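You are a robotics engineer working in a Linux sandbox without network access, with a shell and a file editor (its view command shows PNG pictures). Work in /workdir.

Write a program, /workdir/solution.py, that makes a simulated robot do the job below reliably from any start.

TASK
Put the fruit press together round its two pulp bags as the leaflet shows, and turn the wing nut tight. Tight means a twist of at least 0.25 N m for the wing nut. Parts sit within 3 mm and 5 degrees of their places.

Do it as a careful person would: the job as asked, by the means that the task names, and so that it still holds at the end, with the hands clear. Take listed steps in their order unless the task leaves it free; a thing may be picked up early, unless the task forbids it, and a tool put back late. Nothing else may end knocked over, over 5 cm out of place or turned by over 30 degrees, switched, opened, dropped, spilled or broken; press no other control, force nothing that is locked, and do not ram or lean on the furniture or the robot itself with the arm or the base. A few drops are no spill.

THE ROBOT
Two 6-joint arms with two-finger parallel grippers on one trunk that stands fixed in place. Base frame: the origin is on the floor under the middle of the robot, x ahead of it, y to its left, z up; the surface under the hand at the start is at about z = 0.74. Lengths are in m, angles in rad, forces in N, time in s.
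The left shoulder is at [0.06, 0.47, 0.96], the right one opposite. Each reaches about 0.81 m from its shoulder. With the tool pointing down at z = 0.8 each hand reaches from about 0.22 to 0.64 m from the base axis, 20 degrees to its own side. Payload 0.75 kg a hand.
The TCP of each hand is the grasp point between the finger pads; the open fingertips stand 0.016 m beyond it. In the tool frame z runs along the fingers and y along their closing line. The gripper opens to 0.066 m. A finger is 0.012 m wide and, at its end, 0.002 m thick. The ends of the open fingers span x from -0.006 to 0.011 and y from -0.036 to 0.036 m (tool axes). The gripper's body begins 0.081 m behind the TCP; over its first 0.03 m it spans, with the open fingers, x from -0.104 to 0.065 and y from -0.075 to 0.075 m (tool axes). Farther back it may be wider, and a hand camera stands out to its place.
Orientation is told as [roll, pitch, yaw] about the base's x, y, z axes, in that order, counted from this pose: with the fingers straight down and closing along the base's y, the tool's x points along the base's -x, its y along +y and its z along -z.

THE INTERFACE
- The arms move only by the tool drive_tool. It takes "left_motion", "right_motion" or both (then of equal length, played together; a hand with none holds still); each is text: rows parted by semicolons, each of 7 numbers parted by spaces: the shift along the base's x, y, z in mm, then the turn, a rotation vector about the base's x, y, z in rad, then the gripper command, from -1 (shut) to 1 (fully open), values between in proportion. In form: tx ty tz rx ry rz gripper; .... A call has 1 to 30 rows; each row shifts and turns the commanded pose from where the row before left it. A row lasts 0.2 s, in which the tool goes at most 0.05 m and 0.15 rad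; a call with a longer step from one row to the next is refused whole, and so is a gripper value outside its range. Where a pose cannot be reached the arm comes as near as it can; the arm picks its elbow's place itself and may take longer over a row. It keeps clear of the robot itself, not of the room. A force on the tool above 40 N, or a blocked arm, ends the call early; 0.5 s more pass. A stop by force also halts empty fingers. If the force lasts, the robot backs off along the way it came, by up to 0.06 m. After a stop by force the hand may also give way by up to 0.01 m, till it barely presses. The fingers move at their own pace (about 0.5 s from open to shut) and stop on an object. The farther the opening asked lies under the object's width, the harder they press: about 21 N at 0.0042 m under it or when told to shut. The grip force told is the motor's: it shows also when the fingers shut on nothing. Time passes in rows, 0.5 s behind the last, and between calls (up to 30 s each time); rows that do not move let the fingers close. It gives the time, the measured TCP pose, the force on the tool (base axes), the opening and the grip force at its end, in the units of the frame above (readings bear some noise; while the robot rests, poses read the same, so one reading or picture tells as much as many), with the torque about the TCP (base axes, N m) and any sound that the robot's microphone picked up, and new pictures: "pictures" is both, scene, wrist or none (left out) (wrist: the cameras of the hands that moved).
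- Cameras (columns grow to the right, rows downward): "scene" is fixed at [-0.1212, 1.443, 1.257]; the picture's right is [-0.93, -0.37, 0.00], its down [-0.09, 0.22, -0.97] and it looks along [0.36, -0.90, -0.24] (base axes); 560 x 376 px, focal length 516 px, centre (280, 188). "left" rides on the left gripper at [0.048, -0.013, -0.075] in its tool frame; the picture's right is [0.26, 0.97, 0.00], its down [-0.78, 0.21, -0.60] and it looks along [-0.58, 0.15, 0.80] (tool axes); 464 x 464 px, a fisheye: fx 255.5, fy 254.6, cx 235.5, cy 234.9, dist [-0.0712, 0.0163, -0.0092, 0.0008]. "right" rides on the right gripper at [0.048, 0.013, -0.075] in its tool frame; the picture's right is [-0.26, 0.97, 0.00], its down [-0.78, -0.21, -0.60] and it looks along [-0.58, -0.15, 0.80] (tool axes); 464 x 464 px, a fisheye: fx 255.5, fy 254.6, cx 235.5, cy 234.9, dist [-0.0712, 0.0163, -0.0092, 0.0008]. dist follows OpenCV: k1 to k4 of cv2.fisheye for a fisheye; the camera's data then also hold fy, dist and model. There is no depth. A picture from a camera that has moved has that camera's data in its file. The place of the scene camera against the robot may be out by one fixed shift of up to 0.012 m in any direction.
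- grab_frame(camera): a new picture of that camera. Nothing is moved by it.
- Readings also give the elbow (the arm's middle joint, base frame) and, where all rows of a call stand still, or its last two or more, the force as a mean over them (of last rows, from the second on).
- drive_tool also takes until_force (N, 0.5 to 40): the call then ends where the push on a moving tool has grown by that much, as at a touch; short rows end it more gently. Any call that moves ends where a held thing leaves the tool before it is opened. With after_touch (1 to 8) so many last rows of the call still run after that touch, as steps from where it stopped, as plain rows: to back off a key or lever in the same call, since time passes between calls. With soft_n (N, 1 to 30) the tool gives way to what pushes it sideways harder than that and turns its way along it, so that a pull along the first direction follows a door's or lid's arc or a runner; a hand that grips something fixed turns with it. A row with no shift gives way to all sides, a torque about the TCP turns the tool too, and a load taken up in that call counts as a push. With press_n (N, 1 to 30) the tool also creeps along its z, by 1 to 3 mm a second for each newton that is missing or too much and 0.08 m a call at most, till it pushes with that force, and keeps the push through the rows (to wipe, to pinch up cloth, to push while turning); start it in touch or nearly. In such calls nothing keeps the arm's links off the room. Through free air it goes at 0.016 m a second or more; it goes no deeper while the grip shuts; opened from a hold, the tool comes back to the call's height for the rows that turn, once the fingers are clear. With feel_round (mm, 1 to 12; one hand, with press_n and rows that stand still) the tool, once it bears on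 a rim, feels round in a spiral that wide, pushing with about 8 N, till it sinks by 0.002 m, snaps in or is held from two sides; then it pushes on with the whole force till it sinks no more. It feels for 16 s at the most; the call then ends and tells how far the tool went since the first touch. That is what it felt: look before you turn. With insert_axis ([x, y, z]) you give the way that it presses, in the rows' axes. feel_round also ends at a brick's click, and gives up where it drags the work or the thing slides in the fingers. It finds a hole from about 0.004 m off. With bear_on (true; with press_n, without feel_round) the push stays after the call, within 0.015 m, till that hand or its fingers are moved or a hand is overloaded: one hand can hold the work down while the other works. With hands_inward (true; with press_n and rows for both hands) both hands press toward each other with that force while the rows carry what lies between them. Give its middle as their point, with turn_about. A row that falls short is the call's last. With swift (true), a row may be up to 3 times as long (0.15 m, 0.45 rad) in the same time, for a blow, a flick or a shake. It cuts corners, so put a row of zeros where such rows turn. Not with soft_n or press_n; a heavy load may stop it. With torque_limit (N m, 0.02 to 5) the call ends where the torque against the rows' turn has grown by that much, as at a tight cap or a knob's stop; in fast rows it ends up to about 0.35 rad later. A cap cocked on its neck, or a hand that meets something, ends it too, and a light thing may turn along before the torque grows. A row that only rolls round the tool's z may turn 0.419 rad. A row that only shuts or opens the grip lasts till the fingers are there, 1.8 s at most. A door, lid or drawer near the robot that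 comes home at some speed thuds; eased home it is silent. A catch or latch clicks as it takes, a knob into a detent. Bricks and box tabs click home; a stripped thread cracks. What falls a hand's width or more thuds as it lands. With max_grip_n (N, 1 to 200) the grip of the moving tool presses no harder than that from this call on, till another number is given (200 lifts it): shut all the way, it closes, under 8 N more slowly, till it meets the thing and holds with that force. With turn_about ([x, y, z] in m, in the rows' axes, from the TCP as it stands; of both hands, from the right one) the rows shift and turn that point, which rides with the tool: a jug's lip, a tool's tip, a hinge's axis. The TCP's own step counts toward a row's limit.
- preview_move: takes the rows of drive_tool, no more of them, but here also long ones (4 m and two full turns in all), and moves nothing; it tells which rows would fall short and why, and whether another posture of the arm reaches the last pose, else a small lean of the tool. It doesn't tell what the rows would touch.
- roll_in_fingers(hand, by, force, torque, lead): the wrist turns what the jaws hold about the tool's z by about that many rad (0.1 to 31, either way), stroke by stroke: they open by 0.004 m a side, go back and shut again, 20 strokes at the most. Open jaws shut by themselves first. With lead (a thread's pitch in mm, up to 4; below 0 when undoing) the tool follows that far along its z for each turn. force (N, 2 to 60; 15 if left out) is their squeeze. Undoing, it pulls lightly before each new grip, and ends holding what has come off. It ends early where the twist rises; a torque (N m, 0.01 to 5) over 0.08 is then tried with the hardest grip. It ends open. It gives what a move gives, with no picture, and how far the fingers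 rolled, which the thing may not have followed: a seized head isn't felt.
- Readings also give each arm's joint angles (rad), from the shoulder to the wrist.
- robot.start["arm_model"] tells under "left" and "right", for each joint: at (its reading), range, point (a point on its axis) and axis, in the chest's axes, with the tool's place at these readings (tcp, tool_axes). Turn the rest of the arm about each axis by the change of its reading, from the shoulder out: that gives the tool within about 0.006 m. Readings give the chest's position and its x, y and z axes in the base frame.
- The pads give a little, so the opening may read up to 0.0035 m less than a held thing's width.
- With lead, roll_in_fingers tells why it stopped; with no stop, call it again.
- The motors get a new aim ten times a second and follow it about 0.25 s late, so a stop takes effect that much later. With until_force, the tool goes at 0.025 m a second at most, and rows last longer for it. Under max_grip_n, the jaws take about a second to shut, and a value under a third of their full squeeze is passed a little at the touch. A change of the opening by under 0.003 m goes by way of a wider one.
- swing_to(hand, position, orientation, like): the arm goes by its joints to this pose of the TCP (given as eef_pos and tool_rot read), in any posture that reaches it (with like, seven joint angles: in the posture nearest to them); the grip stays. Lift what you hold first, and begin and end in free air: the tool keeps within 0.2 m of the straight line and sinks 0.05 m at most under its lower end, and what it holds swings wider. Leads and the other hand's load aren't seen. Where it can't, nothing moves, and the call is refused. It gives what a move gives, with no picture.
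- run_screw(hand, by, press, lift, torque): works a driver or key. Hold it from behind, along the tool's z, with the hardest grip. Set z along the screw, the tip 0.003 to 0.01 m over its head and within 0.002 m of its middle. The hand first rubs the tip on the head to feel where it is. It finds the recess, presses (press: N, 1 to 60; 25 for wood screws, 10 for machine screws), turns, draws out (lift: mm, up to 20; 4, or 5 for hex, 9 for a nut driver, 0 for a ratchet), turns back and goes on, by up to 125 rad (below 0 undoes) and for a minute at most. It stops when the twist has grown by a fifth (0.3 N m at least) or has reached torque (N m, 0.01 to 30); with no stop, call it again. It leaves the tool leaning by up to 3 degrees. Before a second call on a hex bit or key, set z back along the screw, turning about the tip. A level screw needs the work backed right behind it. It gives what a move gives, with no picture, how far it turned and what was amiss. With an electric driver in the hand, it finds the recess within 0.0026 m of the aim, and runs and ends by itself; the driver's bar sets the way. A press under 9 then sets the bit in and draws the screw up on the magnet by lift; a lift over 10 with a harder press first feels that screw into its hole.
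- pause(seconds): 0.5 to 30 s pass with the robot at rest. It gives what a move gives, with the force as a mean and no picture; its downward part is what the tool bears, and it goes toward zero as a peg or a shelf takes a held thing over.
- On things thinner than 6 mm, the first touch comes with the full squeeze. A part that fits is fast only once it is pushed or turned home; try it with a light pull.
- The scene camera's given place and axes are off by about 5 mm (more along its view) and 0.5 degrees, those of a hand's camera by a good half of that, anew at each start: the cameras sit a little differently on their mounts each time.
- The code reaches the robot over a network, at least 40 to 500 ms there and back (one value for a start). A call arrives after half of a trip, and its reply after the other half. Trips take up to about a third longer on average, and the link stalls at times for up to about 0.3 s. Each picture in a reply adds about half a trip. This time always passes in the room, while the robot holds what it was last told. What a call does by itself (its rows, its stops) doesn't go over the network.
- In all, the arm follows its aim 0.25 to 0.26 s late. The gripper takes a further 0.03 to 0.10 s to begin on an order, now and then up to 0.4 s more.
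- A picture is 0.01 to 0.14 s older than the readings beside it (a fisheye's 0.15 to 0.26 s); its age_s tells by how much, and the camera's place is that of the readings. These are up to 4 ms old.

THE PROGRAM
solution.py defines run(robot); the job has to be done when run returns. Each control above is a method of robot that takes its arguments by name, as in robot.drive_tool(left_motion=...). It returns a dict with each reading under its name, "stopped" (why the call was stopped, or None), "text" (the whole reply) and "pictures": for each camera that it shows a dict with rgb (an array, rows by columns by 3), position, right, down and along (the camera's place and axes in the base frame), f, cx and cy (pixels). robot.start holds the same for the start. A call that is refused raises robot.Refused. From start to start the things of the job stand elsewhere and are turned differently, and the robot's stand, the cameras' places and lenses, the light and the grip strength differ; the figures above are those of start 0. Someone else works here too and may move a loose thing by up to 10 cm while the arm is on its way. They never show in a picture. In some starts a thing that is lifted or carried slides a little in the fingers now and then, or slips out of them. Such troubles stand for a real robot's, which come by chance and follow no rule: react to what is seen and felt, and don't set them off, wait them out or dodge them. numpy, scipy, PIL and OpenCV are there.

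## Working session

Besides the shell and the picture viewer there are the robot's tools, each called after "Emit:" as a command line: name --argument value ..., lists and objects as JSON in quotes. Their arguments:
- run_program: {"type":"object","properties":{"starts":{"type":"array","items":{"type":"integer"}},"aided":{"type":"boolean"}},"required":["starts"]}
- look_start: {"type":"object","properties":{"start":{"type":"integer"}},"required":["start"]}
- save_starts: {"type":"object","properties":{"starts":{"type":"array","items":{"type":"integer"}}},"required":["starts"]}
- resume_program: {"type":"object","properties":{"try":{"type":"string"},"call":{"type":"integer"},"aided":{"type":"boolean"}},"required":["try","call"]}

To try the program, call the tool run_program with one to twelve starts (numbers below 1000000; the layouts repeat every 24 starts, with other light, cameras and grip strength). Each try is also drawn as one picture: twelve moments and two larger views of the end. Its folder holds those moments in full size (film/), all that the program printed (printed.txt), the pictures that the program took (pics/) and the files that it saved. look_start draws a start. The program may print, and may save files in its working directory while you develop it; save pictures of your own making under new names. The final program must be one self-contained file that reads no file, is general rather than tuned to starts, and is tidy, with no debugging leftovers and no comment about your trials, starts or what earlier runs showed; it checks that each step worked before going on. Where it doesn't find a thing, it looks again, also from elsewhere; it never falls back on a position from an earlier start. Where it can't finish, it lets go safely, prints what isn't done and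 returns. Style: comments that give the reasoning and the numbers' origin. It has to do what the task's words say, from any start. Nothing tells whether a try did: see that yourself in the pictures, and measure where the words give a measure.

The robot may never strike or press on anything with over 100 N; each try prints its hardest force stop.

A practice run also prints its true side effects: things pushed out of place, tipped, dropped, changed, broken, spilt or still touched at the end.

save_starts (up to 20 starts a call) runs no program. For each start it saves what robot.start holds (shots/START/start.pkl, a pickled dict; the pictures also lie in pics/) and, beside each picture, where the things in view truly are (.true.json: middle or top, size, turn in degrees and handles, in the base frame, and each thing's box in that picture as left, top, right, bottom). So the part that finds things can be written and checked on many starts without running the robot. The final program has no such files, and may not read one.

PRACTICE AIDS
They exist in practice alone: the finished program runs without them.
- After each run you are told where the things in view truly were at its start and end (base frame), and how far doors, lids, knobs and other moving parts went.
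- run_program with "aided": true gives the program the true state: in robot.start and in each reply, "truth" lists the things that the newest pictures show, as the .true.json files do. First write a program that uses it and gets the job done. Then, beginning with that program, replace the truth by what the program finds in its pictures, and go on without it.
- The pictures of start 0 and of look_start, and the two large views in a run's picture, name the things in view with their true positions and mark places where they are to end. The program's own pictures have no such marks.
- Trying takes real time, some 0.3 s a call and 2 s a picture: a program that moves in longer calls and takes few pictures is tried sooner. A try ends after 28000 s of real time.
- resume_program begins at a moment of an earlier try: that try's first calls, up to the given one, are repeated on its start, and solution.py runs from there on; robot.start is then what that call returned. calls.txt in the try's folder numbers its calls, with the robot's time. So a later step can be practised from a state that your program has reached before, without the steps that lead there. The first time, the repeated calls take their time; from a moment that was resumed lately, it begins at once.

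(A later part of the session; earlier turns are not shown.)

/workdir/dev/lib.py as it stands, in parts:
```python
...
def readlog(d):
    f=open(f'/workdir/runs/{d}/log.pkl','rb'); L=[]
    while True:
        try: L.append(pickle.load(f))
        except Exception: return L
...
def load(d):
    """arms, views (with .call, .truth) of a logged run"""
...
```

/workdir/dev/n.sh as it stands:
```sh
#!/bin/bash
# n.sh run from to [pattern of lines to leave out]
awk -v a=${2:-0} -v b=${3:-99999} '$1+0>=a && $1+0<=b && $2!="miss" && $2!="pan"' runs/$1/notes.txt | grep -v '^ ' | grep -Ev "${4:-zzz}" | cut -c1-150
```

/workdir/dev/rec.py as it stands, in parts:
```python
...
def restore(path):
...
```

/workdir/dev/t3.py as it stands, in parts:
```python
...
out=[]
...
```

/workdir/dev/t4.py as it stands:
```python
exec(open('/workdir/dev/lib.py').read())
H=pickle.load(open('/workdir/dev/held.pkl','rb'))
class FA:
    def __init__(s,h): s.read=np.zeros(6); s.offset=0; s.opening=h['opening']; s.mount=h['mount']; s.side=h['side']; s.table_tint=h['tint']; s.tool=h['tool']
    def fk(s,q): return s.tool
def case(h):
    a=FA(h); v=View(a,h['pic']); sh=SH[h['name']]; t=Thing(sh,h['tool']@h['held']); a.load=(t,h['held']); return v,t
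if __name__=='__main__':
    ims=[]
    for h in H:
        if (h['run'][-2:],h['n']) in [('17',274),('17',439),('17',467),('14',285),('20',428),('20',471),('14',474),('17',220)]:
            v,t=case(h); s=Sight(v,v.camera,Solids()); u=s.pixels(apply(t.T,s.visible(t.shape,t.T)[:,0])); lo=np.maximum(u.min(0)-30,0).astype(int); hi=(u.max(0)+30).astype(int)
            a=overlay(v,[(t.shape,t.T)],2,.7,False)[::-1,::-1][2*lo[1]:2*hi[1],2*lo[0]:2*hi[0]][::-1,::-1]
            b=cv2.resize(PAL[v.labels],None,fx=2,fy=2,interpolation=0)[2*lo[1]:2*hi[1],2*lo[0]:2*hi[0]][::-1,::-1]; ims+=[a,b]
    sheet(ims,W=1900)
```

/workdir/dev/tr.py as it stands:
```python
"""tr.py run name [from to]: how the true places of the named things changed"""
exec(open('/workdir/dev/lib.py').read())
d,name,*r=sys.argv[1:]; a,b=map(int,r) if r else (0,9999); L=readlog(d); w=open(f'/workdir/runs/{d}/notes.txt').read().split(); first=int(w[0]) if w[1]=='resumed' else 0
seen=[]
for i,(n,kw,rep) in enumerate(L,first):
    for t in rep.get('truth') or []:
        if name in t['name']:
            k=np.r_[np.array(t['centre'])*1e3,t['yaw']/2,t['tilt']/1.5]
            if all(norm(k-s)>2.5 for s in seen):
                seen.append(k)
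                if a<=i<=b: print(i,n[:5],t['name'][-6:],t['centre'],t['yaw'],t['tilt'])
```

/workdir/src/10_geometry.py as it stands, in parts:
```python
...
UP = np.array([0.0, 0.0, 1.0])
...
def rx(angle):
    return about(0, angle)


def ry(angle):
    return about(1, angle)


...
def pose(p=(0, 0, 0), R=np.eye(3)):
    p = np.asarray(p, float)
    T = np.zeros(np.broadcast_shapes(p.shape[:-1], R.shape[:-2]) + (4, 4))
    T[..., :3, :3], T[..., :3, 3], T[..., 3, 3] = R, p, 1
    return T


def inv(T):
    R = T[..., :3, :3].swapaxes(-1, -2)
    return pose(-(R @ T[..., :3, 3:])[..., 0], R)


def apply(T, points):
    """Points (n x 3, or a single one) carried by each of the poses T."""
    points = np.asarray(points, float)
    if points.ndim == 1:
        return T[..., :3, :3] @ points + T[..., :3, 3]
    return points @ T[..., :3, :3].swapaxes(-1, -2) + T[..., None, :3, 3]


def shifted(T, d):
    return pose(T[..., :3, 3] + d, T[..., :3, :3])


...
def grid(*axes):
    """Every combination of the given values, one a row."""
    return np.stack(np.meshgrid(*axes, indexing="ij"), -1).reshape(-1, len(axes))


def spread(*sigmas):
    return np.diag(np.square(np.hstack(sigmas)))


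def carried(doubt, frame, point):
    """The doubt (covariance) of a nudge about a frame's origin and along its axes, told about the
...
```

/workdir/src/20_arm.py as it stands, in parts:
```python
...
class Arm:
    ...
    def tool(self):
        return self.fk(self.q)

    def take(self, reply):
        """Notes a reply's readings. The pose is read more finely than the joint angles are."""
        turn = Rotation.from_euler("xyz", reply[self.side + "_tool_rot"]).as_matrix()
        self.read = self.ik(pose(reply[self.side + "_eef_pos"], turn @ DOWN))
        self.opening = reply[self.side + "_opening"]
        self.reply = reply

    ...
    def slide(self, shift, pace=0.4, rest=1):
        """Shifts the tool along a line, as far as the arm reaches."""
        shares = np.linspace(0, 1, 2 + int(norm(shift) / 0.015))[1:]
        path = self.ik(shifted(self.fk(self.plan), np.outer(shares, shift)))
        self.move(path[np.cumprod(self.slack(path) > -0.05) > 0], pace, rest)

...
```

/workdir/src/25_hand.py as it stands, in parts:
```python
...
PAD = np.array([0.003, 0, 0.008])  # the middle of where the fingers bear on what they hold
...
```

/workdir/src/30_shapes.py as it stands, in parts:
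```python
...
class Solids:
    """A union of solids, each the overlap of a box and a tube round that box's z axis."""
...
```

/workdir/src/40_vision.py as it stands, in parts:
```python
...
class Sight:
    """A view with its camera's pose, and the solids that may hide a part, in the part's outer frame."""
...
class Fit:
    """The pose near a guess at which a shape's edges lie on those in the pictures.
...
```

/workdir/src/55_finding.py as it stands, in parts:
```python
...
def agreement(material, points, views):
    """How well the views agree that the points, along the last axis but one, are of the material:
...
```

View /workdir/v/a.png

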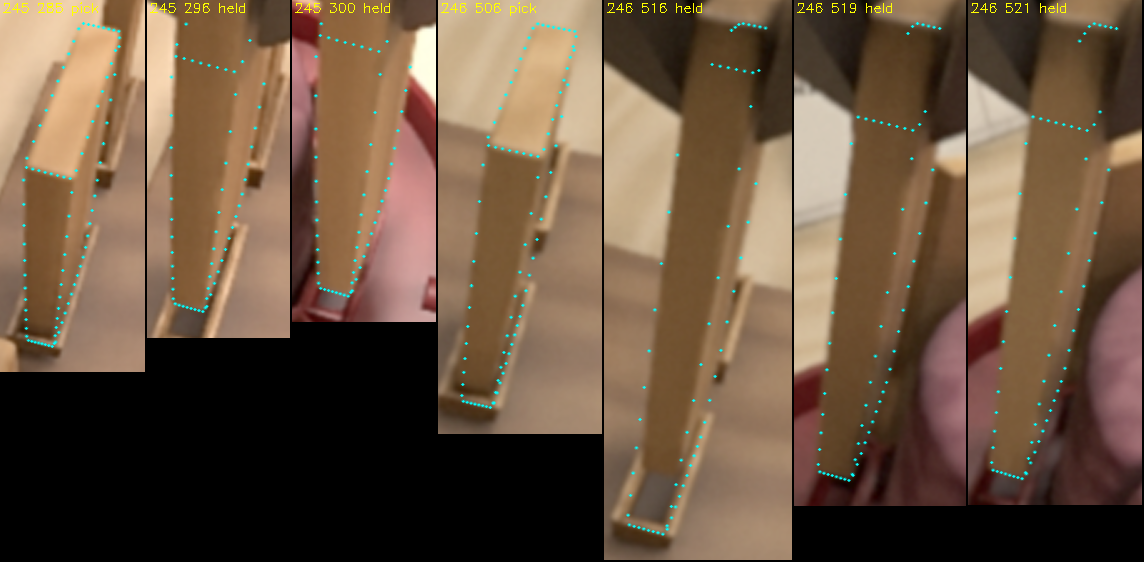

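```bash
cd /workdir && cat dev/t3.py dev/t5.py dev/t6.py; cat > dev/slide.py <<'E'
"""slide.py runs: how far each load truly moved in the fingers while carried"""
exec(open('/workdir/dev/lib.py').read())
for d in sys.argv[1:]:
    L=readlog(d); N=[l.split() for l in open(f'/workdir/runs/{d}/notes.txt') if l[0].isdigit()]; first=int(N[0][0]) if N[0][1]=='resumed' else 0
    st=sorted([s for s in glob.glob(f'/workdir/runs/{d}/state_*.pkl')],key=os.path.getmtime)[-1]; arms={a.side:a for a in restore(st).room.arms}; out=[]
    for w in N:
        if w[1]=='pick': j=[k for k,x in enumerate(w) if x in arms][0]; name=' '.join(w[2:j]); arm=arms[w[j]]
        if w[1]=='shut' and int(w[0])-first<len(L):
            n=int(w[0]); ref=None; track=[]; op=None
            for k in range(n-first,len(L)):
                r=L[k][2]
                if arm.side+'_eef_pos' not in r: continue
                arm.take(r); op=op or arm.opening
                if abs(arm.opening-op)>.003: break
                c=[(apply(inv(arm.tool),np.array(t['centre'])),t) for t in r.get('truth') or [] if t['name']==name]
                if c:
                    p,t=min(c,key=lambda c:norm(c[0]-(0 if ref is None else ref)))
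                    if ref is None: ref=p
                    track.append((k+first,p-ref))
            jumps=[(b[0],np.round((b[1]-a[1])*1e3).astype(int).tolist()) for a,b in zip(track,track[1:]) if norm(b[1]-a[1])>.0045]
            if jumps: out.append('%s@%d %s'%(name[-5:],n,jumps[:3]))
    print(d,*out,sep='\n   ')
E
python dev/slide.py $(ls runs | grep ^026) 019_start2 019_start14 019_start17
```

```text
"""in-hand test bed: collects (view, load, truth) from logs by replaying them"""
exec(open('/workdir/dev/lib.py').read())
out=[]
for d in sys.argv[1:]:
    L=readlog(d); states=sorted(int(f.split('_')[-1][:-4]) for f in glob.glob(f'/workdir/runs/{d}/state_*.pkl'))
    S=shots(d,lambda n,tag,name:tag in('pick','held'))
    job=None; cur=None; base=None
    for n,tag,v,cam,items in S:
        st=max(s for s in states if s<=n)
        if st!=cur: job=restore(f'/workdir/runs/{d}/state_{st}.pkl'); cur=st
        arm=job.room.arms[v.arm.side=='right']; sh,T=items[0]
        tt=None
        for k in range(n,n-6,-1):
            c=[t for t in L[k][2].get('truth') or [] if t['name']==sh.name]
            if c: tt=min(c,key=lambda t:norm(t['centre']-apply(T,CENTRES[sh]))); break
        if tt is None: continue
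        err=tt['centre']-apply(T,CENTRES[sh]); tool=cam@inv(v.arm.mount)
        if tag=='pick': base=err; Tp=T; first=True; continue
        if first:
            k=n-2
            while 'left_eef_pos' not in L[k][2]: k-=1
            arm.take(L[k][2]); held=inv(arm.tool)@Tp; first=False; held[1,3]=(inv(tool)@T)[1,3]
        k=n
        while not L[k][2].get('pictures'): k-=1
        true=apply(inv(tool),tt['centre']-base)
        slid=(true-apply(held,CENTRES[sh]))*1e3; e=(true-apply(inv(tool)@T,CENTRES[sh]))*1e3
        out.append(dict(run=d,n=n,name=sh.name,side=arm.side,pic=L[k][2]['pictures'][arm.side],mount=v.arm.mount,opening=v.arm.opening,tool=tool,held=held,true=true,tilt=tt['tilt'],tint=arm.table_tint))
        print(d[-7:],n,sh.name[-6:],'slid',slid.round(1),'err',e.round(1),'tilt',tt['tilt'],'*'*int(norm(e)>4))
pickle.dump(out,open('/workdir/dev/held.pkl','wb'))
src=open('/workdir/dev/t4.py').read().split("if __name__")[0]; exec(src)
def hypotheses(view,play=1.0):
    thing,held=view.arm.load; tool,shape=view.arm.tool,copy.copy(thing.shape); shape.plain=GATE and shape.plain
    pad,sag=tool@pose(PAD),0.006+1.5*abs(apply(held,shape.middle)[1]); sights=[Sight(view,view.camera,Solids())]
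    def fit_from(T,shift,turn,w=6):
        return Fit(shape,T,carried(spread(shift,0.0003,shift,min(sag,.04),turn,0.006),pad,T[:3,3]),sights,np.geomspace(w,.8,6))
    def turned(T,R): return pad@pose(R=R)@inv(pad)@T
    nulls=[fit_from(turned(tool@held,rx(a)),.0007*play,.015*play) for a in ([0] if sag<.05 else [-.1,-.05,0,.05,.1])]
    null=max(nulls,key=lambda f:f.score); fits=[null]
    for sink,turn in grid((0,.005,.01),np.linspace(-.45,.45,7)): fits.append(fit_from(shifted(turned(null.T,ry(turn)),-sink*UP),.002,.06))
    return fits
GATE=int(sys.argv[1]); R=[]
rng=np.random.default_rng(1)
for h in H:
    if h['n'] in (291,300,302,529,531,542,544,553,555,413,423,433,356,364) : continue
    for mode in (0,1):
        v,t=case(h); pad=h['tool']@pose(PAD); T0=t.T
        if mode:
            sl=rng.uniform(.003,.012); tu=rng.normal(0,.1)*rng.integers(2); g=-UP; g=g-(g@pad[:3,1])*pad[:3,1]
            T=shifted(pad@pose(R=ry(-tu))@inv(pad)@T0,-sl*g); v.arm.load=(t,inv(h['tool'])@T)
        fits=hypotheses(v)
        R.append(dict(key=(h['run'][-2:],h['n'],h['name']),mode=mode,score=np.array([f.score for f in fits]),count=np.array([f.count for f in fits]),
            err=np.array([[norm(apply(f.T,t.shape.skin)-apply(T0,t.shape.skin),axis=1).max(),0,0] for f in fits]),moved=np.array([gap(inv(pad)@f.T@inv(fits[0].T)@pad,np.eye(4)) for f in fits]),
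            colour=np.array([agreement(t.shape.material,apply(f.T,t.shape.core),[v]) for f in fits]),halo=np.array([agreement(t.shape.material,apply(f.T,t.shape.halo),[v]) for f in fits])))
pickle.dump(R,open('/workdir/dev/hyp%d.pkl'%GATE,'wb'))
import pickle,numpy as np
np.set_printoptions(suppress=True,precision=1,linewidth=180)
for G in (0,1):
  R=pickle.load(open('/workdir/dev/hyp%d.pkl'%G,'rb'))
  for nm,f in dict(mean=lambda r:r['score'],sum=lambda r:(r['score']-.5)*r['count']/r['count'].mean(),sum3=lambda r:(r['score']-.3)*r['count']/r['count'].mean()).items():
    for bonus in (.03,.08,.15):
        E={0:[],1:[]}
        for r in R:
            m=f(r).copy(); m[0]+=bonus; e=r['err'][m.argmax()]; E[r['mode']].append((np.linalg.norm(e[:3])*1e3,r['key']))
        print(G,nm,bonus,*['mode%d med %.1f >3: %d >6: %d /%d'%(k,np.median([e for e,_ in v]),sum(e>3 for e,_ in v),sum(e>6 for e,_ in v),len(v)) for k,v in E.items()],[(k[1],k[2][-4:]) for e,k in E[0] if e>5][:14])
026_start240
   p bag@95 [(98, [6, 15, 0]), (99, [-7, 3, 0])]
   p bag@245 [(249, [9, 6, 2])]
   p bag@268 [(272, [2, 3, 4])]
   stave@413 [(416, [7, 7, -2]), (417, [-3, 3, -2])]
   stave@495 [(499, [4, 4, 2])]
   stave@524 [(527, [-6, 3, 1])]
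   stave@559 [(562, [6, 8, -1])]
   stave@596 [(599, [4, 4, -1])]
    hoop@669 [(672, [-9, -2, 1])]
   plate@702 [(720, [0, 0, -7])]
   asher@740 [(756, [-2, 0, -6])]
   g nut@776 [(779, [0, 5, 1])]
026_start243
   creen@119 [(122, [1, -6, 1])]
   p bag@161 [(172, [-11, -13, -2]), (173, [-2, 15, -1])]
   p bag@207 [(211, [-8, 8, 2])]
   p bag@240 [(243, [-13, -3, 4]), (244, [0, 5, 1])]
   stave@278 [(282, [5, 2, -4])]
   stave@347 [(351, [9, 0, -1])]
   stave@385 [(389, [-13, 3, 3])]
   stave@446 [(450, [8, -1, 0])]
   stave@475 [(478, [7, -7, 1])]
   stave@504 [(507, [4, -6, 2])]
   plate@575 [(578, [5, 2, -2])]
026_start244
   creen@105 [(108, [6, 5, -3])]
   p bag@174 [(177, [-3, -6, 2])]
   stave@205 [(209, [-3, -3, 4])]
   stave@244 [(248, [-2, 4, 0])]
   stave@311 [(315, [9, -5, -2])]
   stave@345 [(348, [3, 1, -5])]
   stave@489 [(493, [-4, -4, 2])]
   stave@537 [(541, [4, -1, -3])]
   plate@660 [(663, [3, 8, 1])]
026_start245
026_start246
   p bag@172 [(176, [0, -9, 0])]
   stave@410 [(414, [6, -4, -1])]
   stave@446 [(450, [1, 1, -5])]
026_start248
   p bag@269 [(272, [3, 4, -1])]
   p bag@289 [(293, [-7, 5, 1])]
   stave@397 [(400, [5, -1, -1])]
   stave@424 [(428, [0, -5, 1])]
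   stave@513 [(517, [2, -7, 1])]
   g nut@742 [(745, [9, 1, -1])]
026_start249
   asher@93 [(96, [-1, -8, 0])]
   creen@131 [(134, [-2, -3, 3])]
   p bag@167 [(171, [4, 15, 1])]
   p bag@199 [(203, [-17, 4, 4]), (204, [4, 8, 1])]
   stave@231 [(235, [6, 2, -4])]
   stave@265 [(269, [5, 2, -5])]
   stave@302 [(306, [13, -2, -4])]
   stave@338 [(342, [-3, -8, -1])]
   stave@424 [(427, [1, -13, 5])]
   stave@457 [(461, [-1, -8, 2])]
   stave@489 [(492, [4, -3, 5])]
   asher@594 [(597, [2, 5, 1]), (609, [1, 0, -5])]
026_start250
   p bag@143 [(146, [1, 8, 0])]
   p bag@192 [(196, [-13, 1, 3]), (197, [4, 8, 1])]
   stave@334 [(338, [-5, 6, 6])]
   stave@423 [(426, [-1, -5, 2])]
   stave@452 [(455, [4, 1, -3])]
   stave@481 [(484, [-2, -10, 1])]
   stave@509 [(512, [-3, -4, 1])]
   plate@606 [(609, [-8, -4, 1])]
   g nut@679 [(682, [13, -4, 0])]
   g nut@703 [(707, [-12, -1, 3])]
019_start2
   p bag@139 [(143, [-4, -7, 4])]
   stave@196 [(199, [-5, 1, 1])]
   stave@218 [(222, [-7, 6, 2])]
   stave@241 [(245, [5, 4, -1])]
   stave@288 [(291, [-4, 3, 0])]
   stave@313 [(317, [4, 10, -3])]
   stave@340 [(343, [4, 5, -2])]
   plate@450 [(453, [2, 5, 0]), (456, [-6, -3, 2]), (464, [0, -5, 2])]
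019_start14
   asher@86 [(90, [4, 2, -2])]
   stave@231 [(235, [-6, 6, 5])]
   stave@279 [(283, [3, 5, 1])]
   stave@303 [(307, [4, -2, 2])]
   stave@357 [(361, [10, -1, 0])]
   stave@381 [(384, [6, -3, 2])]
   stave@409 [(412, [2, -4, 3])]
   plate@498 [(501, [5, 2, -2]), (514, [5, 2, -2]), (519, [-3, -5, 1])]
019_start17
   p bag@129 [(133, [6, 1, -4])]
   stave@218 [(222, [3, -1, -4])]
   stave@485 [(488, [5, -3, -2])]
    hoop@515 [(518, [0, -5, 5])]
   plate@575 [(585, [6, 3, 1]), (587, [2, -3, -3]), (595, [-2, -6, 2])]
```

```bash
cd /workdir && python - <<'E'
s=open('dev/slide.py').read()
s=s.replace("""                if arm.side+'_eef_pos' not in r: continue
                arm.take(r); op=op or arm.opening
""","""                if arm.side+'_eef_pos' in r: arm.take(r); op=op or arm.opening
""").replace("                if c:\n","                if c and (ref is None or L[k][0]=='grab_frame'):\n").replace("norm(b[1]-a[1])>.0045","norm(b[1]-a[1])>.0032")
open('dev/slide.py','w').write(s)
E
python dev/slide.py $(ls runs | grep ^026) 019_start2 019_start14 019_start17 019_start20; cat dev/t4.py
```

```text
026_start240
   p bag@95 [(101, [-1, 17, 1])]
   p bag@245 [(250, [9, 5, 2])]
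   p bag@268 [(273, [1, 4, 1])]
   p bag@306 [(311, [-1, 3, 0])]
   stave@413 [(420, [4, 9, -4])]
   stave@495 [(501, [3, 5, 0])]
   stave@524 [(529, [-6, 3, 0])]
   stave@559 [(564, [6, 8, -1])]
   stave@596 [(600, [4, 4, -1])]
   stave@629 [(635, [-2, 3, 0])]
    hoop@669 [(675, [-9, -3, 0])]
   g nut@776 [(782, [0, 6, 0])]
026_start243
   creen@119 [(124, [0, -6, 1])]
   p bag@161 [(175, [-14, 2, -6])]
   p bag@207 [(213, [-9, 5, 3])]
   p bag@240 [(246, [-13, 3, 5])]
   stave@278 [(284, [5, 1, -3])]
   stave@313 [(318, [3, -1, -1])]
   stave@347 [(352, [9, 0, -2])]
   stave@385 [(390, [-14, 2, 4])]
   stave@414 [(419, [2, -2, 0])]
   stave@446 [(452, [8, -2, -1])]
   stave@475 [(481, [5, -8, -1])]
   stave@504 [(510, [4, -5, 0])]
   plate@575 [(580, [4, 1, -2])]
026_start244
   creen@105 [(110, [6, 4, -1])]
   p bag@174 [(181, [-4, -7, 1])]
   stave@205 [(210, [-4, -4, 3])]
   stave@244 [(250, [-2, 3, 0])]
   stave@276 [(282, [0, -2, -2])]
   stave@311 [(317, [8, -5, -2])]
   stave@345 [(351, [2, 0, -5])]
   stave@489 [(494, [-4, -3, 3])]
   stave@537 [(542, [3, 0, -4])]
    hoop@624 [(630, [0, 3, 4])]
   plate@660 [(665, [2, 7, 2])]
   asher@694 [(699, [-2, -3, 1])]
026_start245
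   asher@98 [(103, [0, 3, 0])]
   p bag@172 [(178, [2, 2, 1])]
   p bag@195 [(202, [2, -3, 0])]
026_start246
   p bag@146 [(152, [-4, 1, 3])]
   p bag@172 [(179, [-2, -8, 0])]
   p bag@212 [(218, [-4, -1, 1])]
   stave@283 [(289, [4, 0, -1])]
   stave@410 [(416, [7, -4, -2])]
   stave@446 [(453, [3, 1, -4])]
   stave@514 [(519, [3, 2, -3])]
026_start248
   p bag@269 [(273, [3, 4, -1])]
   p bag@289 [(295, [-5, 8, 2])]
   stave@356 [(362, [4, -1, -3])]
   stave@397 [(402, [6, -2, -1])]
   stave@424 [(429, [0, -6, 1])]
   stave@483 [(488, [4, -1, -1])]
   stave@513 [(519, [1, -7, -1])]
   stave@545 [(551, [1, -5, 0])]
    hoop@631 [(637, [1, -1, 4])]
   plate@663 [(668, [2, -1, 3]), (673, [0, 2, -3]), (680, [-2, -3, 3])]
   asher@712 [(717, [2, 3, 0])]
   g nut@742 [(747, [9, 0, -2])]
026_start249
   asher@93 [(98, [-2, -9, -1])]
   creen@131 [(136, [-2, -3, 2])]
   p bag@167 [(173, [3, 16, 0])]
   p bag@199 [(206, [-12, 11, 5])]
   stave@231 [(237, [4, 3, -3])]
   stave@265 [(270, [6, 1, -2])]
   stave@302 [(307, [13, -3, -3])]
   stave@338 [(343, [-3, -7, 2])]
   stave@424 [(429, [-1, -13, 1])]
   stave@457 [(464, [-2, -9, 2])]
   asher@594 [(599, [4, 6, 1])]
   g nut@628 [(633, [-1, 4, 0])]
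026_start250
   p bag@143 [(147, [1, 8, 0]), (174, [-4, -3, 0])]
   p bag@192 [(199, [-9, 10, 5])]
   stave@298 [(304, [-4, 1, 1])]
   stave@334 [(341, [-4, 6, 5])]
   stave@423 [(429, [-1, -4, 1])]
   stave@452 [(457, [4, 0, -3])]
   stave@481 [(486, [-2, -10, 1])]
   stave@509 [(514, [-3, -4, 2])]
   plate@606 [(611, [-8, -4, 1])]
   g nut@679 [(684, [14, -4, 0])]
   g nut@703 [(709, [-12, 1, 3])]
019_start2
   creen@112 [(117, [1, 5, 1])]
   p bag@139 [(144, [-5, -8, 2])]
   stave@196 [(201, [-5, 1, 1])]
   stave@218 [(223, [-7, 6, 1])]
   stave@241 [(246, [4, 4, -1])]
   stave@288 [(293, [-4, 2, 1])]
   stave@313 [(319, [5, 9, -1])]
   stave@340 [(346, [5, 4, -2])]
    hoop@394 [(399, [3, -1, 1])]
   plate@450 [(455, [4, 6, 0]), (460, [-8, -3, 3]), (466, [-2, -3, 1])]
019_start14
   asher@86 [(91, [4, 1, -2])]
   p bag@189 [(194, [3, -2, 1])]
   stave@231 [(236, [-6, 5, 4])]
   stave@279 [(285, [3, 4, 2])]
   stave@303 [(308, [3, -3, 3])]
   stave@357 [(363, [9, -2, 0])]
   stave@381 [(387, [5, -2, 1])]
   stave@409 [(415, [3, -3, 2])]
   plate@498 [(503, [6, 1, -2]), (508, [-7, -1, 2]), (516, [5, 5, -4])]
019_start17
   p bag@129 [(135, [5, 1, -4])]
   stave@218 [(224, [4, -2, -3])]
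   stave@272 [(278, [3, -4, -2])]
   stave@378 [(383, [2, -2, -2])]
   stave@406 [(412, [3, -2, -2])]
   stave@433 [(439, [2, -4, -1])]
   stave@485 [(491, [4, -3, -3])]
    hoop@515 [(520, [1, -4, 4])]
   plate@575 [(586, [6, 3, 1]), (591, [2, -3, -3]), (597, [-5, -4, 3])]
019_start20
   p bag@153 [(160, [-3, -9, 2])]
   stave@244 [(250, [3, -1, -1])]
   stave@298 [(304, [5, -5, -2])]
   stave@351 [(356, [7, 0, 4])]
   stave@385 [(391, [5, 1, -1])]
   stave@422 [(428, [-2, 3, 1])]
   stave@446 [(451, [7, 4, 0])]
    hoop@496 [(501, [0, -3, 2])]
   plate@522 [(527, [3, 3, 0])]
   asher@551 [(556, [3, -1, 1]), (560, [3, 1, 0]), (564, [-7, 7, 1])]
exec(open('/workdir/dev/lib.py').read())
H=pickle.load(open('/workdir/dev/held.pkl','rb'))
class FA:
    def __init__(s,h): s.read=np.zeros(6); s.offset=0; s.opening=h['opening']; s.mount=h['mount']; s.side=h['side']; s.table_tint=h['tint']; s.tool=h['tool']
    def fk(s,q): return s.tool
def case(h):
    a=FA(h); v=View(a,h['pic']); sh=SH[h['name']]; t=Thing(sh,h['tool']@h['held']); a.load=(t,h['held']); return v,t
if __name__=='__main__':
    ims=[]
    for h in H:
        if (h['run'][-2:],h['n']) in [('17',274),('17',439),('17',467),('14',285),('20',428),('20',471),('14',474),('17',220)]:
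            v,t=case(h); s=Sight(v,v.camera,Solids()); u=s.pixels(apply(t.T,s.visible(t.shape,t.T)[:,0])); lo=np.maximum(u.min(0)-30,0).astype(int); hi=(u.max(0)+30).astype(int)
            a=overlay(v,[(t.shape,t.T)],2,.7,False)[::-1,::-1][2*lo[1]:2*hi[1],2*lo[0]:2*hi[0]][::-1,::-1]
            b=cv2.resize(PAL[v.labels],None,fx=2,fy=2,interpolation=0)[2*lo[1]:2*hi[1],2*lo[0]:2*hi[0]][::-1,::-1]; ims+=[a,b]
    sheet(ims,W=1900)
```

```bash
cd /workdir && sed -i "s/        for k in range(n,n-6,-1):/        if n>=len(L): break\n        for k in range(n,n-6,-1):/; s/    S=shots(d,lambda n,tag,name:tag in('pick','held'))/    S=shots(d,lambda n,tag,name:tag in('pick','held') and n<len(L))/; s/true=true,tilt/true=true,slid=slid,err=e,tilt/" dev/t3.py && python dev/t3.py $(ls runs | grep ^026) 019_start2 019_start14 019_start17 019_start20 > /tmp/t3.txt; wc -l /tmp/t3.txt; python - <<'E'
import pickle,numpy as np
np.set_printoptions(suppress=True,precision=1)
for h in pickle.load(open('/workdir/dev/held.pkl','rb')):
    if np.linalg.norm(h['slid'])>5.5 or np.linalg.norm(h['err'])>6.5: print(h['run'][-3:],h['n'],h['name'][-6:],'slid',h['slid'],'err',h['err'],'tilt',h['tilt'])
E
```

```text
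427 /tmp/t3.txt
243 163 lp bag slid [-0.2 -1.2  0.1] err [-9.5 -1.1 -9.9] tilt 1
243 175 lp bag slid [-4.3 -8.2  0.1] err [-12.1  -9.  -19.8] tilt 25
243 246 lp bag slid [ 1.7 -6.1  0.9] err [ 1.5 -5.6  1.2] tilt 2
243 284 stave slid [ 2.8 -4.8 -0.9] err [ 2.4 -4.2 -0.2] tilt 0
243 318 stave slid [ 0.2 -7.   1.1] err [ 0.5 -6.6 -0.9] tilt 0
243 352 stave slid [-2.2 -5.8  2. ] err [-2.9 -5.7 -0.1] tilt 0
243 390 stave slid [5.6 0.8 0.3] err [ 6.3  0.8 -0.2] tilt 1
243 452 stave slid [-6.1 -5.9  2.2] err [-6.2 -5.5  1.5] tilt 0
243 510 stave slid [ 5.5 -4.4 -0.2] err [ 5.5 -4.4  0.2] tilt 0
243 543 t hoop slid [-4.5  4.   1.6] err [-4.9  1.6  2.9] tilt 4
243 545 t hoop slid [-4.1  4.1  1.6] err [-4.4  1.7  3. ] tilt 1
243 580  plate slid [-3.8 -3.5  3.7] err [-3.9 -3.4  4.1] tilt 1
244 560 stave slid [ 2.1 -1.9 -3. ] err [ -4.1  -2.4 -12.1] tilt 1
245 174 lp bag slid [ 0.3 -1.1 -0.4] err [-5.9 -0.6 -6.5] tilt 1
245 178 lp bag slid [ 1.4 -3.4 -0.2] err [-4.1 -3.  -6.1] tilt 12
245 296 stave slid [-0.5 -2.4 -0.3] err [ -3.6  -1.3 -13.3] tilt 0
245 300 stave slid [-2.7 -0.2 -1. ] err [ -5.7   1.1 -13.5] tilt 3
246 516 stave slid [-0.2  0.1 -0.6] err [-10.6  -0.2  -4.5] tilt 0
246 519 stave slid [ 1.7  0.3 -1.5] err [ -2.7  -1.1 -15.8] tilt 9
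246 521 stave slid [ 0.7  0.5 -1.1] err [ -3.7  -1.  -15.8] tilt 3
248 580 stave slid [ 1.9 -2.7 -0.8] err [  1.2  -3.4 -10. ] tilt 6
248 582 stave slid [ 2.2 -2.2 -0.2] err [ 1.1 -3.  -9.9] tilt 1
250 341 stave slid [ 2.8  5.9 -4. ] err [ 0.6  5.7 -0.4] tilt 1
t14 285 stave slid [ 2.2 -1.9  1.5] err [-27.   -2.4   8. ] tilt 1
t14 474 t hoop slid [-0.3 -3.9 -0.4] err [ 3.4 -1.5 12.8] tilt 1
t17 176 lp bag slid [-0.1 -5.8  0.3] err [-0.3 -5.4  1.9] tilt 2
t17 197 lp bag slid [-0.3 -5.6  0. ] err [-0.8 -5.2  1.6] tilt 1
t17 274 stave slid [ 0.3 -1.4 -0.3] err [ -1.7  -0.6 -13.8] tilt 1
t17 278 stave slid [ 2.8 -6.  -1.7] err [  1.   -5.1 -14.4] tilt 3
t17 291 stave slid [ 4.9 -6.3 -3.2] err [  0.7  -4.8 -15.2] tilt 6
t17 300 stave slid [ 7.2 -5.3 -3.6] err [ -1.   -3.9 -14.9] tilt 8
t17 302 stave slid [ 7.2 -6.3 -3.9] err [ -0.8  -4.8 -14.6] tilt 4
t17 435 stave slid [ 0.4 -0.1 -0.2] err [ -0.1   0.  -11.9] tilt 0
t17 439 stave slid [-0.4 -4.6 -1. ] err [ -1.   -4.8 -19.2] tilt 2
t17 467 stave slid [ 2.6  0.2 -1.2] err [ -0.3   0.6 -13.8] tilt 1
t17 487 stave slid [-0.3 -0.5  0. ] err [-2.3  0.  -9.1] tilt 0
t17 491 stave slid [ 2.9 -4.  -2.4] err [  0.3  -3.7 -19. ] tilt 2
t17 555 t hoop slid [-4.2 -0.3  4.4] err [-1.   1.   0.8] tilt 3
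t20 356 stave slid [3.1 0.9 5. ] err [1.3 0.6 0.4] tilt 2
t20 364 stave slid [4.  1.4 4.4] err [1.7 1.  0.1] tilt 1
t20 428 stave slid [2.3 0.7 1.7] err [ -0.1  -0.3 -13.1] tilt 0
t20 471 stave slid [-0.3 -0.8 -0.4] err [ -1.5  -0.6 -12.2] tilt 0
t20 475 stave slid [ 1.3 -0.5  1.1] err [  1.1  -0.4 -10.6] tilt 1
```

```bash
cd /workdir && cat > dev/t5.py <<'E'
src=open('/workdir/dev/t4.py').read().split("if __name__")[0]; exec(src)
def hypotheses(view):
    thing,held=view.arm.load; tool,shape=view.arm.tool,thing.shape
    pad,sag=tool@pose(PAD),0.006+.5*abs(apply(held,shape.middle)[1]); sights=[Sight(view,view.camera,Solids())]
    def fit_from(T,R,sink,shift,turn,y=.0003,w=6,sg=0):
        T=shifted(pad@pose(R=R)@inv(pad)@T,-sink*UP)
        return Fit(shape,T,carried(spread(shift,y,shift,max(sag,sg),turn,max(0.006,sg)),pad,T[:3,3]),sights,np.geomspace(w,.8,6))
    ev=lambda f:(f.score-.5)*f.count; D=(0,) if sag<.02 else (-.1,-.05,0,.05,.1)
    a=max((fit_from(tool@held,rx(d),0,.0007,.015) for d in D),key=ev)
    b=max((fit_from(tool@held,rx(d),0,.001,.015,.0007,9,.012) for d in D),key=ev)
    c=max((fit_from(shifted(tool@held,tool[:3,1]*y),rx(d),0,.001,.015,.0007,5,.012) for d in D for y in (-.0015,0,.0015)),key=ev)
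    fits=[a,b,c]; null=max(fits,key=ev)
    for sink,turn in grid((0,.005,.01),np.linspace(-.45,.45,7)): fits.append(fit_from(null.T,ry(turn),sink,.002,.06))
    return fits
R=[]; rng=np.random.default_rng(1); part=int(sys.argv[1])
for h in H[part::2]:
    if h['run'].startswith('019') and h['n'] in (291,300,302,529,531,542,544,553,555,413,423,433,356,364) or (h['run'][-3:],h['n'])==('243',175): continue
    for mode in (0,1):
        v,t=case(h); pad=h['tool']@pose(PAD); T0=t.T
        if mode:
            sl=rng.uniform(.003,.012); tu=rng.normal(0,.12)*rng.integers(2); g=-UP; g=g-(g@pad[:3,1])*pad[:3,1]
            T=shifted(pad@pose(R=ry(-tu))@inv(pad)@T0,-sl*g); v.arm.load=(t,inv(h['tool'])@T)
        fits=hypotheses(v); P=h['tool']@v.arm.load[1]; sk=t.shape.skin
        R.append(dict(key=(h['run'][-3:],h['n'],h['name']),mode=mode,score=np.array([f.score for f in fits]),count=np.array([f.count for f in fits]),
            err=np.array([norm(apply(f.T,sk)-apply(T0,sk),axis=1).max() for f in fits]),flat=np.array([norm((apply(f.T,np.zeros(3))-apply(T0,np.zeros(3)))[:2]) for f in fits]),
            moved=np.array([norm(apply(f.T,sk)-apply(P,sk),axis=1).max() for f in fits]),
            colour=np.array([agreement(t.shape.material,apply(f.T,t.shape.core),[v]) for f in fits])))
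pickle.dump(R,open('/workdir/dev/hyp%d.pkl'%part,'wb'))
E
cat > dev/t6.py <<'E'
import pickle,numpy as np
np.set_printoptions(suppress=True,precision=2,linewidth=180)
R=sum((pickle.load(open('/workdir/dev/hyp%d.pkl'%G,'rb')) for G in (0,1)),[])
ev=lambda r:(r['score']-.5)*r['count']/r['count'][:3].mean()
for nm in sorted({r['key'][2] for r in R}):
    Q=[r for r in R if r['key'][2]==nm and not r['mode']]
    print(nm,len(Q),'score p5',np.percentile([r['score'][:3] for r in Q],5,0),'med',np.median([r['score'][:3] for r in Q],0),'err p90',np.percentile([r['err'][:3] for r in Q],90,0)*1e3,'max',np.max([r['err'][:3] for r in Q],0)*1e3)
for S in ([0],[1],[2],[0,1,2]):
  for bonus in (.09,.15,.2,.3):
    E={0:[],1:[]}
    for r in R:
        m=ev(r); m[[i for i in range(3) if i not in S]]=-9; m[:3]+=bonus; k=m.argmax(); E[r['mode']].append((r['err'][k]*1e3,r['flat'][k]*1e3,r['key']))
    print(S,bonus,*['mode%d >6: %d flat>3: %d /%d'%(k,sum(e[0]>6 for e in v),sum(e[1]>3 for e in v),len(v)) for k,v in E.items()],[(k[0],k[1],k[2][-4:]) for e,f,k in E[0] if e>8 and 'hoop' not in k[2]][:8])
E
export OMP_NUM_THREADS=1; time (python dev/t5.py 0 & python dev/t5.py 1; wait); python dev/t6.py
```

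```text
basket hoop 23 score p5 [0.61 0.59 0.62] med [0.64 0.65 0.66] err p90 [5.3  7.69 5.4 ] max [15.5  12.91 13.21]
drain screen 33 score p5 [0.75 0.74 0.76] med [0.81 0.81 0.82] err p90 [2.71 2.7  2.79] max [3.29 3.16 3.25]
pressing plate 23 score p5 [0.76 0.75 0.77] med [0.81 0.81 0.82] err p90 [1.18 1.26 1.21] max [1.55 1.59 1.59]
pulp bag 82 score p5 [0.6  0.62 0.67] med [0.73 0.73 0.75] err p90 [2.7  2.95 3.06] max [8.13 7.85 8.08]
stave 217 score p5 [0.54 0.55 0.55] med [0.76 0.78 0.79] err p90 [4.25 5.1  4.63] max [10.17 10.51  8.68]
thrust washer 22 score p5 [0.56 0.58 0.62] med [0.82 0.85 0.86] err p90 [2.7  3.17 3.11] max [2.82 3.27 3.31]
wing nut 10 score p5 [0.78 0.77 0.79] med [0.82 0.81 0.82] err p90 [1.71 1.71 1.73] max [2.28 2.38 2.33]
[0] 0.09 mode0 >6: 22 flat>3: 33 /410 mode1 >6: 58 flat>3: 54 /410 [('243', 163, ' bag'), ('243', 614, 'sher'), ('244', 502, 'tave'), ('244', 513, 'tave'), ('244', 560, 'tave'), ('246', 516, 'tave'), ('250', 157, ' bag'), ('250', 174, ' bag')]
[0] 0.15 mode0 >6: 14 flat>3: 30 /410 mode1 >6: 86 flat>3: 64 /410 [('243', 163, ' bag'), ('243', 614, 'sher'), ('250', 174, ' bag'), ('243', 611, 'sher'), ('248', 485, 'tave'), ('249', 304, 'tave')]
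[0] 0.2 mode0 >6: 12 flat>3: 29 /410 mode1 >6: 115 flat>3: 80 /410 [('243', 614, 'sher'), ('250', 174, ' bag'), ('243', 611, 'sher'), ('248', 485, 'tave'), ('249', 304, 'tave')]
[0] 0.3 mode0 >6: 14 flat>3: 31 /410 mode1 >6: 171 flat>3: 106 /410 [('243', 614, 'sher'), ('250', 174, ' bag'), ('243', 611, 'sher'), ('248', 399, 'tave'), ('248', 485, 'tave'), ('249', 304, 'tave')]
[1] 0.09 mode0 >6: 24 flat>3: 35 /410 mode1 >6: 58 flat>3: 52 /410 [('240', 526, 'tave'), ('243', 163, ' bag'), ('243', 614, 'sher'), ('244', 502, 'tave'), ('244', 513, 'tave'), ('248', 580, 'tave'), ('250', 174, ' bag'), ('rt2', 315, 'tave')]
[1] 0.15 mode0 >6: 20 flat>3: 34 /410 mode1 >6: 85 flat>3: 65 /410 [('240', 526, 'tave'), ('243', 163, ' bag'), ('243', 614, 'sher'), ('244', 502, 'tave'), ('rt2', 315, 'tave'), ('243', 611, 'sher'), ('248', 399, 'tave'), ('248', 485, 'tave')]
[1] 0.2 mode0 >6: 20 flat>3: 35 /410 mode1 >6: 102 flat>3: 76 /410 [('240', 526, 'tave'), ('243', 614, 'sher'), ('246', 482, 'tave'), ('rt2', 315, 'tave'), ('t17', 435, 'tave'), ('243', 611, 'sher'), ('248', 399, 'tave'), ('248', 485, 'tave')]
[1] 0.3 mode0 >6: 20 flat>3: 34 /410 mode1 >6: 147 flat>3: 106 /410 [('240', 526, 'tave'), ('243', 614, 'sher'), ('246', 482, 'tave'), ('rt2', 315, 'tave'), ('t17', 435, 'tave'), ('243', 611, 'sher'), ('248', 399, 'tave'), ('248', 485, 'tave')]
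[2] 0.09 mode0 >6: 16 flat>3: 31 /410 mode1 >6: 64 flat>3: 55 /410 [('243', 614, 'sher'), ('244', 502, 'tave'), ('244', 513, 'tave'), ('248', 580, 'tave'), ('250', 174, ' bag'), ('243', 611, 'sher'), ('244', 505, 'tave'), ('rt2', 346, 'tave')]
[2] 0.15 mode0 >6: 14 flat>3: 31 /410 mode1 >6: 99 flat>3: 69 /410 [('243', 614, 'sher'), ('244', 502, 'tave'), ('250', 174, ' bag'), ('243', 611, 'sher'), ('248', 485, 'tave')]
[2] 0.2 mode0 >6: 14 flat>3: 32 /410 mode1 >6: 122 flat>3: 81 /410 [('243', 614, 'sher'), ('246', 482, 'tave'), ('250', 174, ' bag'), ('243', 611, 'sher'), ('248', 485, 'tave')]
[2] 0.3 mode0 >6: 13 flat>3: 31 /410 mode1 >6: 175 flat>3: 116 /410 [('243', 614, 'sher'), ('246', 482, 'tave'), ('250', 174, ' bag'), ('248', 485, 'tave')]
[0, 1, 2] 0.09 mode0 >6: 15 flat>3: 30 /410 mode1 >6: 62 flat>3: 55 /410 [('243', 614, 'sher'), ('244', 502, 'tave'), ('244', 513, 'tave'), ('250', 174, ' bag'), ('243', 611, 'sher'), ('244', 505, 'tave'), ('rt2', 346, 'tave')]
[0, 1, 2] 0.15 mode0 >6: 13 flat>3: 30 /410 mode1 >6: 95 flat>3: 72 /410 [('243', 614, 'sher'), ('250', 174, ' bag'), ('243', 611, 'sher'), ('248', 485, 'tave')]
[0, 1, 2] 0.2 mode0 >6: 14 flat>3: 31 /410 mode1 >6: 115 flat>3: 84 /410 [('243', 614, 'sher'), ('246', 482, 'tave'), ('250', 174, ' bag'), ('243', 611, 'sher'), ('248', 485, 'tave')]
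[0, 1, 2] 0.3 mode0 >6: 13 flat>3: 30 /410 mode1 >6: 156 flat>3: 109 /410 [('243', 614, 'sher'), ('246', 482, 'tave'), ('250', 174, ' bag'), ('248', 485, 'tave')]
real	1m50.476s
user	3m36.761s
sys	0m0.702s
```

```bash
cd /workdir && dev/n.sh 026_start240 100 200 "down|push" | cut -c1-150; dev/n.sh 026_start246 70 100 "down|push" | cut -c1-150; python dev/tr.py 026_start240 pan 100 200
```

```text
101 held  0.817 0.793 84 [0.4 -0.4 -0.1 9.9 5.4 8.2]
101    true held [-9.2 0.6 -1.7] yaw 1 tilt 2 0.7
105 caught -0.005 [-2.4 -0.5 -0.8 -1.7 19.2 0.0] (-3.1 -0.6 24.6)
108 checkpoint drain screen t 221.9 cpu 29.3 MB 284
108 target [-0.145 -0.030 0.000] 0.245 0.6 0.509 0.055
108 drag right 0
117 rim 0.005 [-0.8 0.2 0.2 -1.8 1.1 1.3]
117 pull 0.005 [-145.8 -29.8 0.2 -1.8 1.1 1.3] (2.5 3.0 4.9)
118 stopped stopped in row 13 (right hand): the held thing left the tool; the commanded pose is now the measured one 0
118 TROUBLE the right arm stopped (stopped in row 13 (right hand): the held thing left the tool; the commanded pose is now the measured one)
121 checkpoint drain screen t 245.5 cpu 29.8 MB 284
121 target [-0.145 -0.030 0.000] 0.245 0.6 0.509 0.055
121 drag right 0
124 TROUBLE the pan is not where it was
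127 checkpoint drain screen t 252.1 cpu 30.3 MB 284
132 checkpoint drain screen t 262.6 cpu 30.9 MB 284
132 target [-0.115 -0.010 0.000] 0.229 0.597 0.509 0.05
132 drag right 0
139 rim 0.0051 [-0.6 -0.6 0.6 -6.0 7.2 -1.6]
139 pull 0.0051 [-115.6 -10.6 0.6 -6.0 7.2 -1.6] (-2.1 -4.0 2.3)
140 stopped stopped in row 17 (right hand): the held thing left the tool; the commanded pose is now the measured one 0
140 TROUBLE the right arm stopped (stopped in row 17 (right hand): the held thing left the tool; the commanded pose is now the measured one)
143 checkpoint drain screen t 279.5 cpu 31.4 MB 284
143 target [-0.115 -0.010 0.000] 0.229 0.597 0.509 0.05
143 drag right 0
146 TROUBLE the pan is not where it was
149 checkpoint drain screen t 286.3 cpu 31.9 MB 284
154 checkpoint drain screen t 294.8 cpu 32.5 MB 284
154 target [-0.055 0.010 0.000] 0.215 0.599 0.507 0.045
154 drag right 0
161 rim 0.006 [-0.8 -1.7 -0.2 1.0 0.7 1.3]
161 pull 0.006 [-55.8 8.3 -0.2 1.0 0.7 1.3] (1.5 4.6 7.8)
162 pull 0.0053 [-45.3 15.2 -0.7 -5.0 40.0 52.9] (20.7 8.5 -7.6)
163 stopped stopped in row 7 (right hand): the arm was blocked; the commanded pose is now the measured one 0.0047
163 TROUBLE the right arm stopped (stopped in row 7 (right hand): the arm was blocked; the commanded pose is now the measured one)
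166 checkpoint drain screen t 314.9 cpu 33.1 MB 284
166 target [-0.055 0.010 0.000] 0.216 0.6 0.507 0.045
166 drag right 0
169 TROUBLE the pan is not where it was
172 checkpoint drain screen t 321.5 cpu 33.6 MB 284
177 checkpoint drain screen t 328.6 cpu 34.2 MB 284
177 target [-0.030 0.010 0.000] 0.205 0.598 0.507 0.045
177 drag left 0
187 rim 0.0044 [-1.1 0.8 0.5 5.2 7.6 -0.5]
187 pull 0.0044 [-31.1 10.8 0.5 5.2 7.6 -0.5] (-1.7 2.9 4.2)
188 pull 0.005 [-27.7 -1.7 -1.1 30.0 33.4 -23.1] (16.2 -19.8 -7.0)
189 pull 0.0051 [-18.9 -6.9 -2.8 25.5 45.3 -52.1] (20.7 -16.6 -6.1)
190 pulled 0.0046 [-12.7 -4.4 -3.5 19.9 46.5 -66.3] (12.4 8.7 2.4)
193 checkpoint drain screen t 360.5 cpu 34.8 MB 284
198 checkpoint drain screen t 369.2 cpu 35.5 MB 284
198 target [0.000 0.000 0.000] -0.088 0.601 0.515 0.055
198 checkpoint drain screen t 369.2 cpu 35.7 MB 284
198 next drain screen [0.969] [0.969] 0
75 stock ((stave 0.577) (stave 0.577) (stave 0.57) (stave 0.581) (stave 0.495) (stave 0.411)) ()
75 checkpoint drain screen t 168.8 cpu 26.0 MB 275
75 target [-0.130 0.040 0.000] 0.316 0.638 0.473 0.035
75 drag right 0
85 rim 0.0046 [-0.7 1.3 1.8 2.9 -0.7 -6.0]
85 pull 0.0046 [-130.7 41.3 1.8 2.9 -0.7 -6.0] (-0.9 -0.3 2.9)
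86 stopped stopped in row 20 (right hand): the arm was blocked; the commanded pose is now the measured one 0.0043
86 TROUBLE the right arm stopped (stopped in row 20 (right hand): the arm was blocked; the commanded pose is now the measured one)
89 checkpoint drain screen t 207.8 cpu 26.5 MB 275
89 target [-0.130 0.040 0.000] 0.316 0.638 0.473 0.035
89 drag right 0
92 TROUBLE the pan is not where it was
95 checkpoint drain screen t 215.4 cpu 26.9 MB 275
100 checkpoint drain screen t 224.9 cpu 27.5 MB 275
100 target [0.000 0.000 0.000] 0.295 0.698 0.49 0.065
100 checkpoint drain screen t 224.9 cpu 27.8 MB 275
100 next drain screen [0.970] [0.970] 0
118 drive ss pan [0.441, -0.039, 0.84] -92.0 0
140 drive ss pan [0.383, -0.06, 0.84] -98.0 0
162 drive ss pan [0.374, -0.062, 0.84] -95.0 0
163 drive ss pan [0.356, -0.06, 0.84] -97.0 0
188 drive ss pan [0.351, -0.053, 0.84] -100.0 0
189 drive ss pan [0.343, -0.049, 0.84] -100.0 0
190 drive ss pan [0.338, -0.047, 0.84] -97.0 0
```

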